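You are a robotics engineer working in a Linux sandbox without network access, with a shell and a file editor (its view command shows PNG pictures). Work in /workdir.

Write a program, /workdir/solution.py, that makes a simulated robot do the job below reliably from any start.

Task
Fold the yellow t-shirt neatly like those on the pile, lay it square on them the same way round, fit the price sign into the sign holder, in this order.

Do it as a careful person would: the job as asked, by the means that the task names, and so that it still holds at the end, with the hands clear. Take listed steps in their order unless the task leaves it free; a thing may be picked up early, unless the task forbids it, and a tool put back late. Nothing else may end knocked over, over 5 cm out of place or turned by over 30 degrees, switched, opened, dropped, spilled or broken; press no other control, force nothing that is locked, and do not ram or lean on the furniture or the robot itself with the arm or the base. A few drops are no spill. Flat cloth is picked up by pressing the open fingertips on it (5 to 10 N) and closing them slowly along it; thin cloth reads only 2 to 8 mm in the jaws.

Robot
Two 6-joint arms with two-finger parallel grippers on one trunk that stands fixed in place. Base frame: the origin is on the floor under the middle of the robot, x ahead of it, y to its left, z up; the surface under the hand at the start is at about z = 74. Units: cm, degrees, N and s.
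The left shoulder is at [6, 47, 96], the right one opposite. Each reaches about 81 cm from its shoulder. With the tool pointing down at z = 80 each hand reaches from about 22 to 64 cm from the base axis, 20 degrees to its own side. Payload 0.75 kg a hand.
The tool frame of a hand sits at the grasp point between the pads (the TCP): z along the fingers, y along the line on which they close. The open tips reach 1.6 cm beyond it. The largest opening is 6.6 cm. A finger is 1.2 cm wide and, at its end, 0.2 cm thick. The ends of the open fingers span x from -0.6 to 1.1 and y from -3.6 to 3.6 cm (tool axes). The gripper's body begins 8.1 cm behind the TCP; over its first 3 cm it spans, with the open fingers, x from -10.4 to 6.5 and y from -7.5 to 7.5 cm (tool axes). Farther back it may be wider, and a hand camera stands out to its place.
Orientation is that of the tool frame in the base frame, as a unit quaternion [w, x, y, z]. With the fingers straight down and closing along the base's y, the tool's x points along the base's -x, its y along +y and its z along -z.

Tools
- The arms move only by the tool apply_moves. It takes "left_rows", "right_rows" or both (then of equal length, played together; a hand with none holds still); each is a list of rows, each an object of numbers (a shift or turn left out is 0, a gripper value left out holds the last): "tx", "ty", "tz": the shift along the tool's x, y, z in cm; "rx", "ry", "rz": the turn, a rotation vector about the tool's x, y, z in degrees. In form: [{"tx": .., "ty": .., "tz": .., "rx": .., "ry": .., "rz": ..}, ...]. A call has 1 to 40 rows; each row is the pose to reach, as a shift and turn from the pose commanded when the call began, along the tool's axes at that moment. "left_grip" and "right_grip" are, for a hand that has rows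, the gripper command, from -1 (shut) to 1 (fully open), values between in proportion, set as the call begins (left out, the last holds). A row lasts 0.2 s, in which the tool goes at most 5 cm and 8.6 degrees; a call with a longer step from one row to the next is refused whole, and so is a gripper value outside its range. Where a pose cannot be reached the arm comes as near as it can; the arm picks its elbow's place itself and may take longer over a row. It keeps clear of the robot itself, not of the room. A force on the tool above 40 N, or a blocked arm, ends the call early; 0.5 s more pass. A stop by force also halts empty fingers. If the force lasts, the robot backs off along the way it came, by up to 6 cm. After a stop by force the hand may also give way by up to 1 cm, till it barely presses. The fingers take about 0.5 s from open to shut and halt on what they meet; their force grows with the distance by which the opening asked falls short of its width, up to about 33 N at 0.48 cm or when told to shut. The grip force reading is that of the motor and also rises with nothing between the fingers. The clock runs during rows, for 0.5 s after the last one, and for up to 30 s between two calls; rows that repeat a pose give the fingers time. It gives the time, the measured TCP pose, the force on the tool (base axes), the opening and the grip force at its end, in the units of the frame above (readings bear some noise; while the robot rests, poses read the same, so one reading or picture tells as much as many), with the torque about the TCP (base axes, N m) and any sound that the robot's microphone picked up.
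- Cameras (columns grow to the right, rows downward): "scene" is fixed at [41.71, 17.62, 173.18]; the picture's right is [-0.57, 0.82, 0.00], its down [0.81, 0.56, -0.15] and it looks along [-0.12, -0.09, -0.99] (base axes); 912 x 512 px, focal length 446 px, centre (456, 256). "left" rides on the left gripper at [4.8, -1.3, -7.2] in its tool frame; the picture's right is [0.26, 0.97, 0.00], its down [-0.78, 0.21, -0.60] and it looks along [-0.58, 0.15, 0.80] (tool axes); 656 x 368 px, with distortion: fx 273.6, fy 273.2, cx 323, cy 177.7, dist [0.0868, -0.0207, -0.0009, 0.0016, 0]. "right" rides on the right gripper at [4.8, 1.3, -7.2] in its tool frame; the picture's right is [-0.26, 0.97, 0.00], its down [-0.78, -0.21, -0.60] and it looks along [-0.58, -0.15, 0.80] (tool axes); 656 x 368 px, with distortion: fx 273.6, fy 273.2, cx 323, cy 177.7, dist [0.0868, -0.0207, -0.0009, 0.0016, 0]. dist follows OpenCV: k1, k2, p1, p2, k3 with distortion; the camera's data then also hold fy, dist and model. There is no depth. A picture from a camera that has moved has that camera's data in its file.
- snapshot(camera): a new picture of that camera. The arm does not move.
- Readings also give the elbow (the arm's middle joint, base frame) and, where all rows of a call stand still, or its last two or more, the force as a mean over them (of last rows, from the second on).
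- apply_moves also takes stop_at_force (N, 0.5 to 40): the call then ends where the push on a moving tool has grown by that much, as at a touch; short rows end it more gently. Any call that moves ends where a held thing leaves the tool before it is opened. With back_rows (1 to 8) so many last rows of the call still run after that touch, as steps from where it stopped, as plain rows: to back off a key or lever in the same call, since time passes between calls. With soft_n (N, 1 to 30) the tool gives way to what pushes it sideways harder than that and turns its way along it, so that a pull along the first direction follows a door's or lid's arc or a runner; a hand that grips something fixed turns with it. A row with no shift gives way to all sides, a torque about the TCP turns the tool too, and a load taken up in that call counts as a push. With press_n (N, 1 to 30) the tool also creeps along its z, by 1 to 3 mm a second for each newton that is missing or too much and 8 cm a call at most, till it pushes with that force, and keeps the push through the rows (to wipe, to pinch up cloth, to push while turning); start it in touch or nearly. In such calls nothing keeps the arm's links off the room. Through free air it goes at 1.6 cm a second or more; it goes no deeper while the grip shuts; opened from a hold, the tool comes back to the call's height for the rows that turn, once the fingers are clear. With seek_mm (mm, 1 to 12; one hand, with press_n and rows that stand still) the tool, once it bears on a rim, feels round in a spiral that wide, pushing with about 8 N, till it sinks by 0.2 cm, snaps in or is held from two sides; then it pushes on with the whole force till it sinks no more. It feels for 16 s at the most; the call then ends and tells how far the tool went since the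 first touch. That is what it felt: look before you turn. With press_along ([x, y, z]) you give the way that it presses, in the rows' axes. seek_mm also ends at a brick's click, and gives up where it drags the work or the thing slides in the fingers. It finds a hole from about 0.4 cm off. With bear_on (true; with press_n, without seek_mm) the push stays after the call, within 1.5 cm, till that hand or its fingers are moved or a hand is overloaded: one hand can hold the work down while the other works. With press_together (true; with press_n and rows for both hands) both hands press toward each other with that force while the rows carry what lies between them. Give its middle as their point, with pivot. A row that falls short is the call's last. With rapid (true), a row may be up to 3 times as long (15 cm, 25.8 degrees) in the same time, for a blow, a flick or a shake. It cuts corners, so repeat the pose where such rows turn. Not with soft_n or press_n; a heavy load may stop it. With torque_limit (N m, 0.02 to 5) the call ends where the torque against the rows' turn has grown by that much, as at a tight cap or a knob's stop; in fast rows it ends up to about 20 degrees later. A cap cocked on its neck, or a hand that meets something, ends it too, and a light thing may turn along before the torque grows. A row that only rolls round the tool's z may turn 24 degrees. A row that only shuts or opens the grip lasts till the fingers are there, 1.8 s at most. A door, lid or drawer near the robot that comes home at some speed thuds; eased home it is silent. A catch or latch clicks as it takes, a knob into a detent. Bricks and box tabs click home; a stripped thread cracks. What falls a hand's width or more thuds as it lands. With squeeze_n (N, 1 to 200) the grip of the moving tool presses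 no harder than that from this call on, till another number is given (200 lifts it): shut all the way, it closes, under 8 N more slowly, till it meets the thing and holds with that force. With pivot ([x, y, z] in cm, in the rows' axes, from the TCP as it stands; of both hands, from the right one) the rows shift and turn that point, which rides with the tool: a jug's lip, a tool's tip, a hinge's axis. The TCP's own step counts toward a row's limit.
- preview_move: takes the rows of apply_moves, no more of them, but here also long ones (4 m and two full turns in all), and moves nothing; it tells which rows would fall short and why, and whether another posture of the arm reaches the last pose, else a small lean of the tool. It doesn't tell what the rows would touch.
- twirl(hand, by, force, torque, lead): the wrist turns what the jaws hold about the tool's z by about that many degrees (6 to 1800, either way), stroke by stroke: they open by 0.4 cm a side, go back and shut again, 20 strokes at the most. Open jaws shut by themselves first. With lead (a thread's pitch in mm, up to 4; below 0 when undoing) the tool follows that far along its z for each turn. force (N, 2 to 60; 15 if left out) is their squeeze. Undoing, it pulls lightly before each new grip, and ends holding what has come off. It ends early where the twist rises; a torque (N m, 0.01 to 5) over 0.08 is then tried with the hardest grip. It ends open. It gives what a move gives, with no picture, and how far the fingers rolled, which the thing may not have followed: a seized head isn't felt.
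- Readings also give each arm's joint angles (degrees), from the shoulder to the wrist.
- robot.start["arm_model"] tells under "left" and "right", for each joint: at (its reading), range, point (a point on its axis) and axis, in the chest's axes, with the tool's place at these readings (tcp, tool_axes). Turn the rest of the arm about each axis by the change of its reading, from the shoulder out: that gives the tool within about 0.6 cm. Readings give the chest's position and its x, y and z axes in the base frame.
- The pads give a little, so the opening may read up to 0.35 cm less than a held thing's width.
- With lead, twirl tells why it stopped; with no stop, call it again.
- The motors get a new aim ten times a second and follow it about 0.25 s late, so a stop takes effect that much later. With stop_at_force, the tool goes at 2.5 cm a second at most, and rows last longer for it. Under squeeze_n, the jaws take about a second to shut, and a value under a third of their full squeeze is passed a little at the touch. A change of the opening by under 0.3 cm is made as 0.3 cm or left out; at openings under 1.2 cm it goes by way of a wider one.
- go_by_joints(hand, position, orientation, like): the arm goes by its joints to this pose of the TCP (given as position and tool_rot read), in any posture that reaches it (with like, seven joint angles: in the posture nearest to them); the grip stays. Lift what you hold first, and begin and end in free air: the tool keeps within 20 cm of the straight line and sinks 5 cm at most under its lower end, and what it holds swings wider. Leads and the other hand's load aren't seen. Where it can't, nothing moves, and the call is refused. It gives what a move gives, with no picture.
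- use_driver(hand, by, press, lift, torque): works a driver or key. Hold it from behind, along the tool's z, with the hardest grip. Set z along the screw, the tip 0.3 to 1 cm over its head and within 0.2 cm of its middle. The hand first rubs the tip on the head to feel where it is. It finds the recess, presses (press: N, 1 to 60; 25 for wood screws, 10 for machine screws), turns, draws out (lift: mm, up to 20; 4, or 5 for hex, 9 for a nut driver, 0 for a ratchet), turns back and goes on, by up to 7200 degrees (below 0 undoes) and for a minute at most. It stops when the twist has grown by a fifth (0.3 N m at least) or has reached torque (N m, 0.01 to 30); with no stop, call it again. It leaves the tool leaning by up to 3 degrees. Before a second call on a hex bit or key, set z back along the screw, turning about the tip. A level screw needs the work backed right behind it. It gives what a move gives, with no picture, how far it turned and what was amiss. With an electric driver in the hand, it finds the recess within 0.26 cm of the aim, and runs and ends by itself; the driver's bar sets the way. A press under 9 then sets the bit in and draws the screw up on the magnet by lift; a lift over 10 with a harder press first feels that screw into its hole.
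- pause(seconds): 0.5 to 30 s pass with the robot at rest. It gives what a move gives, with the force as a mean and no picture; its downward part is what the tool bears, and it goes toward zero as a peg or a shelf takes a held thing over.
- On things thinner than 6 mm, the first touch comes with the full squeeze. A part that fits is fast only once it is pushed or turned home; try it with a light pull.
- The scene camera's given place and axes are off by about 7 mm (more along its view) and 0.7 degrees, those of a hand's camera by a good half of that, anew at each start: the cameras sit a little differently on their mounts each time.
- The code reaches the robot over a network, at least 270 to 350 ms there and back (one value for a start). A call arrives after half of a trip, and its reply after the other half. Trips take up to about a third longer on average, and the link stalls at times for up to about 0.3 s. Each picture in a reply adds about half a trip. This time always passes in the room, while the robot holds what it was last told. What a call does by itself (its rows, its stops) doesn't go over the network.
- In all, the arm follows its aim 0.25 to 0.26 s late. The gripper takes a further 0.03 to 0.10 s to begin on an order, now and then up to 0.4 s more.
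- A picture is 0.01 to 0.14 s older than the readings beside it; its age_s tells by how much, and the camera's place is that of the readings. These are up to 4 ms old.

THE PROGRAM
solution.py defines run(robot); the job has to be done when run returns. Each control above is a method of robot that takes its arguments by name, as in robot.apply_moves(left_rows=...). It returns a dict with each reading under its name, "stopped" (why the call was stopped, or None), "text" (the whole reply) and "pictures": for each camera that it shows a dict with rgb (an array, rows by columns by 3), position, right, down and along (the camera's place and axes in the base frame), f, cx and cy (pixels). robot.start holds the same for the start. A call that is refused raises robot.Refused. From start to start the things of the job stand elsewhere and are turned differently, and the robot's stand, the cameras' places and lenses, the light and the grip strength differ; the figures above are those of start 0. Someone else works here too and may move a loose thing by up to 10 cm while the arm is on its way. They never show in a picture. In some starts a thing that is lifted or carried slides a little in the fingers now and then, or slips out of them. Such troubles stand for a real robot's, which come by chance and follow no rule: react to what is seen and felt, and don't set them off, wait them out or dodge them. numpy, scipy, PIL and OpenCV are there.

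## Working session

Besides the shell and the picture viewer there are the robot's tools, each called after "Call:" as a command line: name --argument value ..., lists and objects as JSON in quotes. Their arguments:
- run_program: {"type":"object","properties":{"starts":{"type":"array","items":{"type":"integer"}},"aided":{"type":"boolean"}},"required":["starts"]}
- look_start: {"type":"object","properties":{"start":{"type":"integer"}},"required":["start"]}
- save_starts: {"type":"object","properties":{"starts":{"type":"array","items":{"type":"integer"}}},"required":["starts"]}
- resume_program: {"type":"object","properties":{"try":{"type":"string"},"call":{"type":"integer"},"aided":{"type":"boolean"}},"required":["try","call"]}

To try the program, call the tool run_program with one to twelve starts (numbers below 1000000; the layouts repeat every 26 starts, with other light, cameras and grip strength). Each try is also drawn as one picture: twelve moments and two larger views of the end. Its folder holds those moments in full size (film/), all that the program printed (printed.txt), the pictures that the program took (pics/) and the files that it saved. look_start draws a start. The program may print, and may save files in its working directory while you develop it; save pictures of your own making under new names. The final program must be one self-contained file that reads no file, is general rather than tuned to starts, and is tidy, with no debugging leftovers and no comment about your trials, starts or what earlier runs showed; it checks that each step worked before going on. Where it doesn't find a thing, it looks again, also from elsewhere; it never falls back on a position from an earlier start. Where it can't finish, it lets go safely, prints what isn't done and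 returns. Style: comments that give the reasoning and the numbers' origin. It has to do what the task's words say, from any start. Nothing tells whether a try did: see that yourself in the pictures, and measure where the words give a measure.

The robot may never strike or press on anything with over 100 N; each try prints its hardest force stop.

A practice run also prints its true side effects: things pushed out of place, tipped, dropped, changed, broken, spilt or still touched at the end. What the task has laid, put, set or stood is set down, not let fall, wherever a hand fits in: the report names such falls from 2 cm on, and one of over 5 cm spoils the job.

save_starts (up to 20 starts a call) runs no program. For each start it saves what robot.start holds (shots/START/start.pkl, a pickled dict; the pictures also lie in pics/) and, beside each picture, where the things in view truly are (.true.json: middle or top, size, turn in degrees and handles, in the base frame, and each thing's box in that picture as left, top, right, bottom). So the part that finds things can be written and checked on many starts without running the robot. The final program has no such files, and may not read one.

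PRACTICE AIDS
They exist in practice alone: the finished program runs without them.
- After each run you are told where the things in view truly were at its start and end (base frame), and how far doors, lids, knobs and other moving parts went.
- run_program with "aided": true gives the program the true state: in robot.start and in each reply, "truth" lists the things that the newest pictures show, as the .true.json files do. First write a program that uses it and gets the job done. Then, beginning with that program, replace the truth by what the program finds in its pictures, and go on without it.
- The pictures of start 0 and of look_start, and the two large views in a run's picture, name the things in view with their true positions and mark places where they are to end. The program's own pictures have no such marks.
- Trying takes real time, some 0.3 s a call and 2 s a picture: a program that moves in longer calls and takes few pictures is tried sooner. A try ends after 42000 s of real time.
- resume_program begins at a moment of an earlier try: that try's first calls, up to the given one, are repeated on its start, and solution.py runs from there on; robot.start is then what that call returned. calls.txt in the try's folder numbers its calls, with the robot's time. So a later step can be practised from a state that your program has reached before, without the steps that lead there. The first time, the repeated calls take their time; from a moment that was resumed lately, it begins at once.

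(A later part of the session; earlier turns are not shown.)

```bash
cd /workdir && wc -l src/*.py && cat final.sh mk.sh
```

```text
   60 src/dev.py
  114 src/p1.py
  290 src/p2.py
  428 src/p3.py
  233 src/p4.py
  489 src/p5.py
  200 src/p6.py
 1814 total
#!/bin/sh
cd /workdir; cat src/p1.py src/p2.py src/p3.py src/p4.py src/p5.py src/p6.py | grep -v '#DEV' > ${1:-solution.py}
#!/bin/sh
cd /workdir; cat src/p1.py src/p2.py src/p3.py src/p4.py src/p5.py src/p6.py src/dev.py dev/$1.py > solution.py
```

```bash
cd /workdir && cat src/p1.py src/p2.py
```

```text
"""Fold the yellow t-shirt, lay it on the pile, then fit the price sign into its holder.

Units are cm, degrees and N, in the base frame. A "heading" is an angle about the vertical,
0 being straight ahead.
"""
import copy
from typing import NamedTuple

import cv2
import numpy as np
from scipy import ndimage
from scipy.optimize import least_squares, minimize
from scipy.spatial.transform import Rotation as Rot

TABLE = 74.0
HANDS = ("left", "right")
SHOULDER = {"left": np.array([6.0, 47.0, 96.0]), "right": np.array([6.0, -47.0, 96.0])}
UP = np.array([0.0, 0.0, 1.0])
TIP = 1.6                       # the fingertips' reach beyond the TCP

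# Sizes of the things, as measured on them.
PILE_LONG, PILE_WIDE, PILE_TOP = 22.9, 18.9, 78.2
STACK_TOP = 81.5                # with the folded shirt on it
SIGN_WIDE, SIGN_THICK, SIGN_HIGH = 5.0, 1.2, 5.0
HOLDER_LONG, HOLDER_WIDE, HOLDER_TOP = 8.1, 4.3, 76.0
SLOT_FLOOR = 74.6
MAY_STAY = (3.6, 22.0)          # a pile moved and turned by less is safely within 5 cm and 30 degrees

# The shirt is doubled across first, on the pile. Both long folds then come from one move: it hangs
# from its right crease and is laid on the pile again with a turn of direction at the left crease.
HALF = 22.2                     # from the hem to the pinches that leave the hem level with the shoulders
NECK = 21.8                     # from the cross fold to the neck then
SEAM = 13.8                     # from the middle to the pinches at the side seams
SLEEVE = 22.3                   # from the middle to the pinches at the sleeves' ends
SPREAD_FROM = (-1.0, -2.5)      # the hands' line, about the hem: it lands that much ahead and to the left
CREASE = 7.8                    # from the middle to the long folds, which bulge by 1.7 cm more
NEAR_PINCH, FAR_PINCH = 2.0, 19.7   # from the cross fold to the left and the right hand's pinch
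TRAIL = 25.5                    # the doubled shirt is laid over this way, so that it trails flat
DOUBLED = (-11.2, CREASE - 4.5)  # its fold's middle on the pile: both pinches have the pile under them


class Trouble(Exception):
    """A step did not work; the message says what was seen or felt."""


# ---------------------------------------------------------------- geometry

def vec(*values):
    return np.array(values, float)


def at(point, z):
    """The point moved to height z."""
    return vec(point[0], point[1], z)


def unit(v):
    return v / np.linalg.norm(v)


def way(heading):
    angle = np.radians(heading)
    return np.stack([np.cos(angle), np.sin(angle), 0 * angle], -1)


def heading_of(v):
    return np.degrees(np.arctan2(v[..., 1], v[..., 0]))


def wrap(angle):
    return (angle + 180) % 360 - 180


def nearest_turn(angle, target, period=180):
    """The angle, plus whole periods, that is nearest to the target."""
    return angle + period * round((target - angle) / period)


def ramp(x, zero, one):
    return np.clip((x - zero) / (one - zero), 0, 1)


def combinations(*ranges):
    return np.stack(np.meshgrid(*ranges, indexing="ij"), -1).reshape(-1, len(ranges)).astype(float)


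class Place:
    """A point on the table with a heading: the frame in which a flat thing is described."""

    def __init__(self, origin, heading):
        self.origin, self.heading = at(origin, 0), float(heading)
        self.ahead, self.left = way(heading), way(heading + 90)

    def __call__(self, ahead, left=0.0, z=0.0):
        return self.origin + self.ahead * ahead + self.left * left + UP * z

    def to_base(self, points):
        return self.origin + points @ np.array([self.ahead, self.left, UP])

    def to_own(self, points):
        return (points - self.origin) @ np.array([self.ahead, self.left, UP]).T

    def gap(self, other):
        """How far another place is from this one, and by how much it is turned."""
        return np.linalg.norm(other.origin - self.origin), abs(wrap(other.heading - self.heading))

    def near(self, other, cm, degrees):
        return bool(np.all(np.array(self.gap(other)) <= (cm, degrees)))

    def outside(self, points, long, wide):
        """How far points lie outside a rectangle about the origin; negative within it."""
        own = np.abs(self.to_own(points))
        return np.maximum(own[..., 0] - long / 2, own[..., 1] - wide / 2)


# ---------------------------------------------------------------- arms

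UPPER_ARM, FOREARM, HAND = 30.59, 30.0, 20.0      # from the robot's arm model


def aim(heading, tilt=0.0):
    """The tool pointing down, then tipped toward the heading; its jaws close level, across it."""
    z = way(heading) * np.sin(np.radians(tilt)) - UP * np.cos(np.radians(tilt))
    y = way(heading + 90)
    return Rot.from_matrix(np.stack([np.cross(y, z), y, z], 1))


def bearing(hand, point):
    return heading_of(point - SHOULDER[hand])


def distance(hand, points):
    return np.linalg.norm((points - SHOULDER[hand])[..., :2], axis=-1)


def reach(z, tilt=None):
    """How far from its shoulder a hand gets at height z, with that tilt or else with the best.

    The shoulder's stop leaves the elbow 30.23 out and at z = 100.65 at the lowest.
    """
    if tilt is None:
        return 30.23 + np.sqrt(np.maximum((FOREARM + HAND) ** 2 - (z - 100.65) ** 2, 0))
    t = np.radians(tilt)
    return 30.23 + HAND * np.sin(t) + np.sqrt(np.maximum(FOREARM ** 2 - (z + HAND * np.cos(t) - 100.65) ** 2, 0))


def forearm(hand, point, turn):
    """For a pose of the tool: the reach to spare (cm) and the direction of the forearm."""
    wrist = point - HAND * turn.apply(UP) - SHOULDER[hand]
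    out, span = np.hypot(*wrist[:2]), np.linalg.norm(wrist)
    rise = np.arctan2(wrist[2], out)
    straight = UPPER_ARM + FOREARM
    spare = straight - span if rise > np.radians(8.75) else FOREARM - np.hypot(out - 30.23, wrist[2] - 4.65)
    span = min(span, straight - 0.01)
    rise += np.arccos((UPPER_ARM ** 2 + span ** 2 - FOREARM ** 2) / (2 * UPPER_ARM * span))
    return spare, unit(wrist - UPPER_ARM * (unit(at(wrist, 0)) * np.cos(rise) + UP * np.sin(rise)))


def posture(hand, point, turn):
    """The reach to spare (cm) and the bend of the wrist (degrees, below 0 if bent upward)."""
    spare, direction = forearm(hand, point, turn)
    along = turn.apply(UP)
    bend = np.degrees(np.arccos(np.clip(direction @ along, -1, 1)))
    return spare, np.copysign(bend, np.cross(direction, along) @ way(bearing(hand, point) + 90))


def swung(pose, pivot, axis, angle):
    turn = Rot.from_rotvec(axis * angle, degrees=True)
    return pivot + turn.apply(pose[0] - pivot), turn * pose[1]


def rolled(hand, pose, angle):
    """The pose after a turn of the forearm about its length."""
    return swung(pose, pose[0] - HAND * pose[1].apply(UP), forearm(hand, *pose)[1], angle)


def true_pose(hand, read, errors):
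    """Where a tool is that is read at a pose, given the errors (waist, forearm, x, y) of its arm."""
    point, turn = swung(rolled(hand, read, errors[1]), SHOULDER[hand], UP, errors[0])
    return point + at(errors[2:], 0), turn


def read_pose(hand, true, errors):
    return rolled(hand, swung((true[0] - at(errors[2:], 0), true[1]), SHOULDER[hand], UP, -errors[0]), -errors[1])


def leaned(hand, point, turn, spare=1.2, wish=0.0):
    """The pose, with the tool tipped away from the shoulder enough to reach the point, and on
    to the lean wished for, as long as the wrist stays bent: a straight one may roll the forearm over."""
    axis = way(bearing(hand, point) - 90)
    for lean in np.arange(0, 125, 1.5):
        option = Rot.from_rotvec(axis * lean, degrees=True) * turn
        room, bend = posture(hand, point, option)
        if bend < 15 or (bend < 114 and room >= spare and lean >= wish):     # the wrist's stop is at 126
            break
    return point, option


def radial(hand, point, tilt=0.0, twist=0.0):
    """The easiest pose at a point: the tool in the arm's own plane, twisted about its length."""
    return leaned(hand, point, aim(bearing(hand, point) + twist), wish=tilt)


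def carrying(hand, point, tilt=0.0, twist=0.0):
    """A pose for carrying cloth, aimed higher by the sag of the arm: 2 cm when it is stretched."""
    out = distance(hand, point)
    point = point + UP * 2 * ramp(out, 50, 78)
    point = point - way(bearing(hand, point)) * max(out - reach(point[2]) + 1, 0)
    return radial(hand, point, tilt, np.clip(twist, -110, 110))


def touching(point, heading, tilt):
    """The pose in which both fingertips rest on a surface at that point."""
    turn = aim(heading, tilt)
    return point - TIP * turn.apply(UP) + UP * 0.5 * np.sin(np.radians(tilt)), turn


def level(hand, point, heading, least=0.0):
    """Heading and tilt for fingertips resting at a point, as near as can be to the heading wished
    for or its opposite. Beyond 50 degrees of tilt the hand's camera would touch the surface."""
    outward, options = bearing(hand, point), []
    for heading in np.linspace(nearest_turn(heading, outward), outward, 9):
        for tilt in np.arange(least, 48, 2.5):
            spare, bend = posture(hand, *touching(point, heading, tilt))
            if spare >= 1 and abs(bend) > 12:
                return heading, tilt
            options.append((spare, heading, tilt))
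    return max(options)[1:]


def between(hand, a, b, share):
    """A pose on the way from a to b. Lean and twist are blended as seen from the arm's plane,
    for a nearly straight wrist that has to lean sideways makes the forearm roll over."""
    def parts(point, turn):
        own = Rot.from_euler("z", -bearing(hand, point), degrees=True) * turn * aim(0).inv()
        x, y, z = own.apply(UP)
        lean = vec(-y, x, 0) * np.arccos(np.clip(z, -1, 1)) / max(np.hypot(x, y), 1e-9)
        return lean + UP * (Rot.from_rotvec(lean).inv() * own).as_rotvec()[2]

    point = a[0] + (b[0] - a[0]) * share
    mixed = parts(*a) * (1 - share) + parts(*b) * share
    return point, (Rot.from_euler("z", bearing(hand, point), degrees=True) * Rot.from_rotvec(at(mixed, 0))
                   * Rot.from_rotvec(UP * mixed[2]) * aim(0))


class Arms:
    """Moves the hands through poses (point, rotation) given in the base frame."""

    def __init__(self, robot):
        self.robot, self.reply = robot, robot.start
        self.errors = {hand: np.zeros(4) for hand in HANDS}
        self.aimed = {hand: self.pose(hand) for hand in HANDS}

    def reading(self, hand):
        w, x, y, z = self.reply[hand + "_tool_rot"]
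        return np.array(self.reply[hand + "_position"], float), Rot.from_quat([x, y, z, w])

    def pose(self, hand):
        return true_pose(hand, self.reading(hand), self.errors[hand])

    def told(self, hand, pose):
        return read_pose(hand, pose, self.errors[hand])

    def set_errors(self, hand, errors):
        self.aimed[hand] = true_pose(hand, self.told(hand, self.aimed[hand]), errors)
        self.errors[hand] = errors

    def tip(self, hand):
        point, turn = self.pose(hand)
        return point + TIP * turn.apply(UP)

    def lag(self, hand):
        """Where the hand is, less where it is told to be: the soft joints trail and sag."""
        return self.pose(hand)[0] - self.aimed[hand][0]

    def opening(self, hand):
        return self.reply[hand + "_opening"]

    def play(self, rows, jaws=None, **options):
        """One row for each pose, jaws being openings in cm. True if all rows ran to their end."""
        for first in range(0, len(next(iter(rows.values()))), 40):
            call = {hand + "_grip": float(np.clip(width / 3.3 - 1, -1, 1)) for hand, width in (jaws or {}).items()}
            for hand, poses in rows.items():
                origin, axes = self.told(hand, self.aimed[hand])
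                steps = [[*axes.inv().apply(point - origin), *(axes.inv() * turn).as_rotvec(degrees=True)]
                         for point, turn in (self.told(hand, pose) for pose in poses[first:first + 40])]
                call[hand + "_rows"] = [dict(zip(("tx", "ty", "tz", "rx", "ry", "rz"), np.round(step, 3).tolist()))
                                        for step in steps]
            self.reply = self.robot.apply_moves(**call, **options)
            cut = bool(self.reply["stopped"]) or "out of reach" in self.reply["text"]
            for hand, poses in rows.items():
                self.aimed[hand] = poses[first:first + 40][-1]
            self.note(rows)  #DEV
            for hand in rows:
                if cut or "press_n" in options or "soft_n" in options:
                    self.aimed[hand] = self.pose(hand)
            if cut:
                return False
        return True

    def cut_up(self, routes, step, keep_in_reach):
        rows = {hand: [] for hand in routes}
        last = dict(self.aimed)
        for goals in zip(*routes.values()):
            goals = dict(zip(routes, goals))
            # A row may turn by 8.6 degrees at most.
            count = max(max(np.linalg.norm(point - last[hand][0]) / step,
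                            np.degrees((last[hand][1].inv() * turn).magnitude()) / 7.5)
                        for hand, (point, turn) in goals.items())
            count = max(1, int(np.ceil(count - 1e-6)))
            for hand, goal in goals.items():
                for i in range(1, count):
                    pose = between(hand, last[hand], goal, i / count)
                    short = keep_in_reach and posture(hand, *pose)[0] < 0.8
                    rows[hand].append(leaned(hand, *pose, spare=0.8) if short else pose)
                rows[hand].append(goal)
            last.update(goals)
        return rows

    def move(self, routes, jaws=None, step=4.5, hold=0, stops=0, **options):
        """Take each hand along its list of poses, in rows of that step, then hold for some rows.

        A call ends at a row that falls short, so the rest is sent again. After a stop that is
        done only so many times, at half the speed.
        """
        routes = self.cut_up(routes, step, True)
        for attempt in range(5):
            rows = self.cut_up(routes, step, False)
            if self.play({hand: poses + poses[-1:] * hold for hand, poses in rows.items()}, jaws, **options):
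                return True
            misses = sum(np.linalg.norm([point - self.pose(hand)[0] for point, _ in poses], axis=1)
                         for hand, poses in routes.items())
            rest = misses.argmin() + 2
            if self.reply["stopped"]:
                stops, step = stops - 1, step / 2
            if stops < 0 or rest >= len(misses):
                break
            routes = {hand: poses[rest:] for hand, poses in routes.items()}
            for hand, poses in routes.items():
                if attempt and f"{hand} hand out of reach" in self.reply["text"] and poses[0][0][2] > 87:
                    self.jump(hand, poses[0])
        return False

    def go(self, hand, *poses, jaws=None, **options):
        return self.move({hand: poses}, None if jaws is None else {hand: jaws}, **options)

    def settle(self, hand, pose, tries=3, **options):
        """Go to a pose, then aim past it by as much as the hand trails."""
        self.go(hand, pose, **options)
        for _ in range(tries):
            miss = pose[0] - self.pose(hand)[0]
            if np.linalg.norm(miss) < 0.15:
                break
            self.go(hand, (self.aimed[hand][0] + 0.8 * miss, pose[1]), hold=1)

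    def touch_down(self, poses, jaws):
        """Bring the open fingertips from above to where they just touch, at these poses."""
        self.move({hand: [leaned(hand, point + UP * height, turn, 0.6) for height in (7, 2.4)]
                   for hand, (point, turn) in poses.items()}, jaws)
        self.move({hand: [(point - at(self.lag(hand), -0.3), turn)] for hand, (point, turn) in poses.items()}, step=0.8)

    def lift(self, hands, height, **options):
        return self.move({hand: [leaned(hand, self.aimed[hand][0] + UP * height, self.aimed[hand][1])] for hand in hands}, **options)

    def set_jaws(self, jaws, **options):
        return self.play({hand: [self.aimed[hand]] for hand in jaws}, jaws, **options)

    def pressing(self, hand, force):
        """The options for a call that presses straight down."""
        return {"press_n": force, "press_along": self.aimed[hand][1].inv().apply(-UP).tolist()}

    def press(self, hand, force):
        """Press straight down, till the hand sinks no more."""
        for _ in range(3):
            before = self.pose(hand)[0][2]
            self.play({hand: [self.aimed[hand]] * 5}, **self.pressing(hand, force))
            if before - self.pose(hand)[0][2] < 0.9:
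                return

    def jump(self, hand, pose):
        """Go by the joints, elbow up and forearm unrolled; this also frees a locked, straight arm."""
        point, turn = self.told(hand, pose)
        x, y, z, w = turn.as_quat().tolist()
        waist = bearing(hand, pose[0]) * (1 if hand == "right" else -1)
        try:
            self.reply = self.robot.go_by_joints(hand=hand, position=point.tolist(), orientation=[w, x, y, z],
                                                 like=[float(waist), 0, 0, 90, 0, float(posture(hand, *pose)[1]), 0])
        except self.robot.Refused:
            self.play(self.cut_up(self.cut_up({hand: [pose]}, 4.5, True), 4.5, False))
            return
        self.aimed[hand] = self.pose(hand) if self.reply["stopped"] else pose
        self.note([hand])  #DEV

    def park(self, hands=HANDS):
        """Lift the hands and swing them out to the sides, out of the scene camera's view."""
        lifts = {hand: [leaned(hand, at(self.aimed[hand][0], max(self.aimed[hand][0][2], 96)), self.aimed[hand][1])]
                 for hand in hands if self.pose(hand)[0][2] < 95}
        if lifts:
            self.move(lifts)
        for hand in hands:
            pose = radial(hand, SHOULDER[hand] + way(30 if hand == "left" else -30) * 30 + UP * 14)
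            if np.linalg.norm(self.pose(hand)[0] - pose[0]) > 5:
                self.jump(hand, pose)
```

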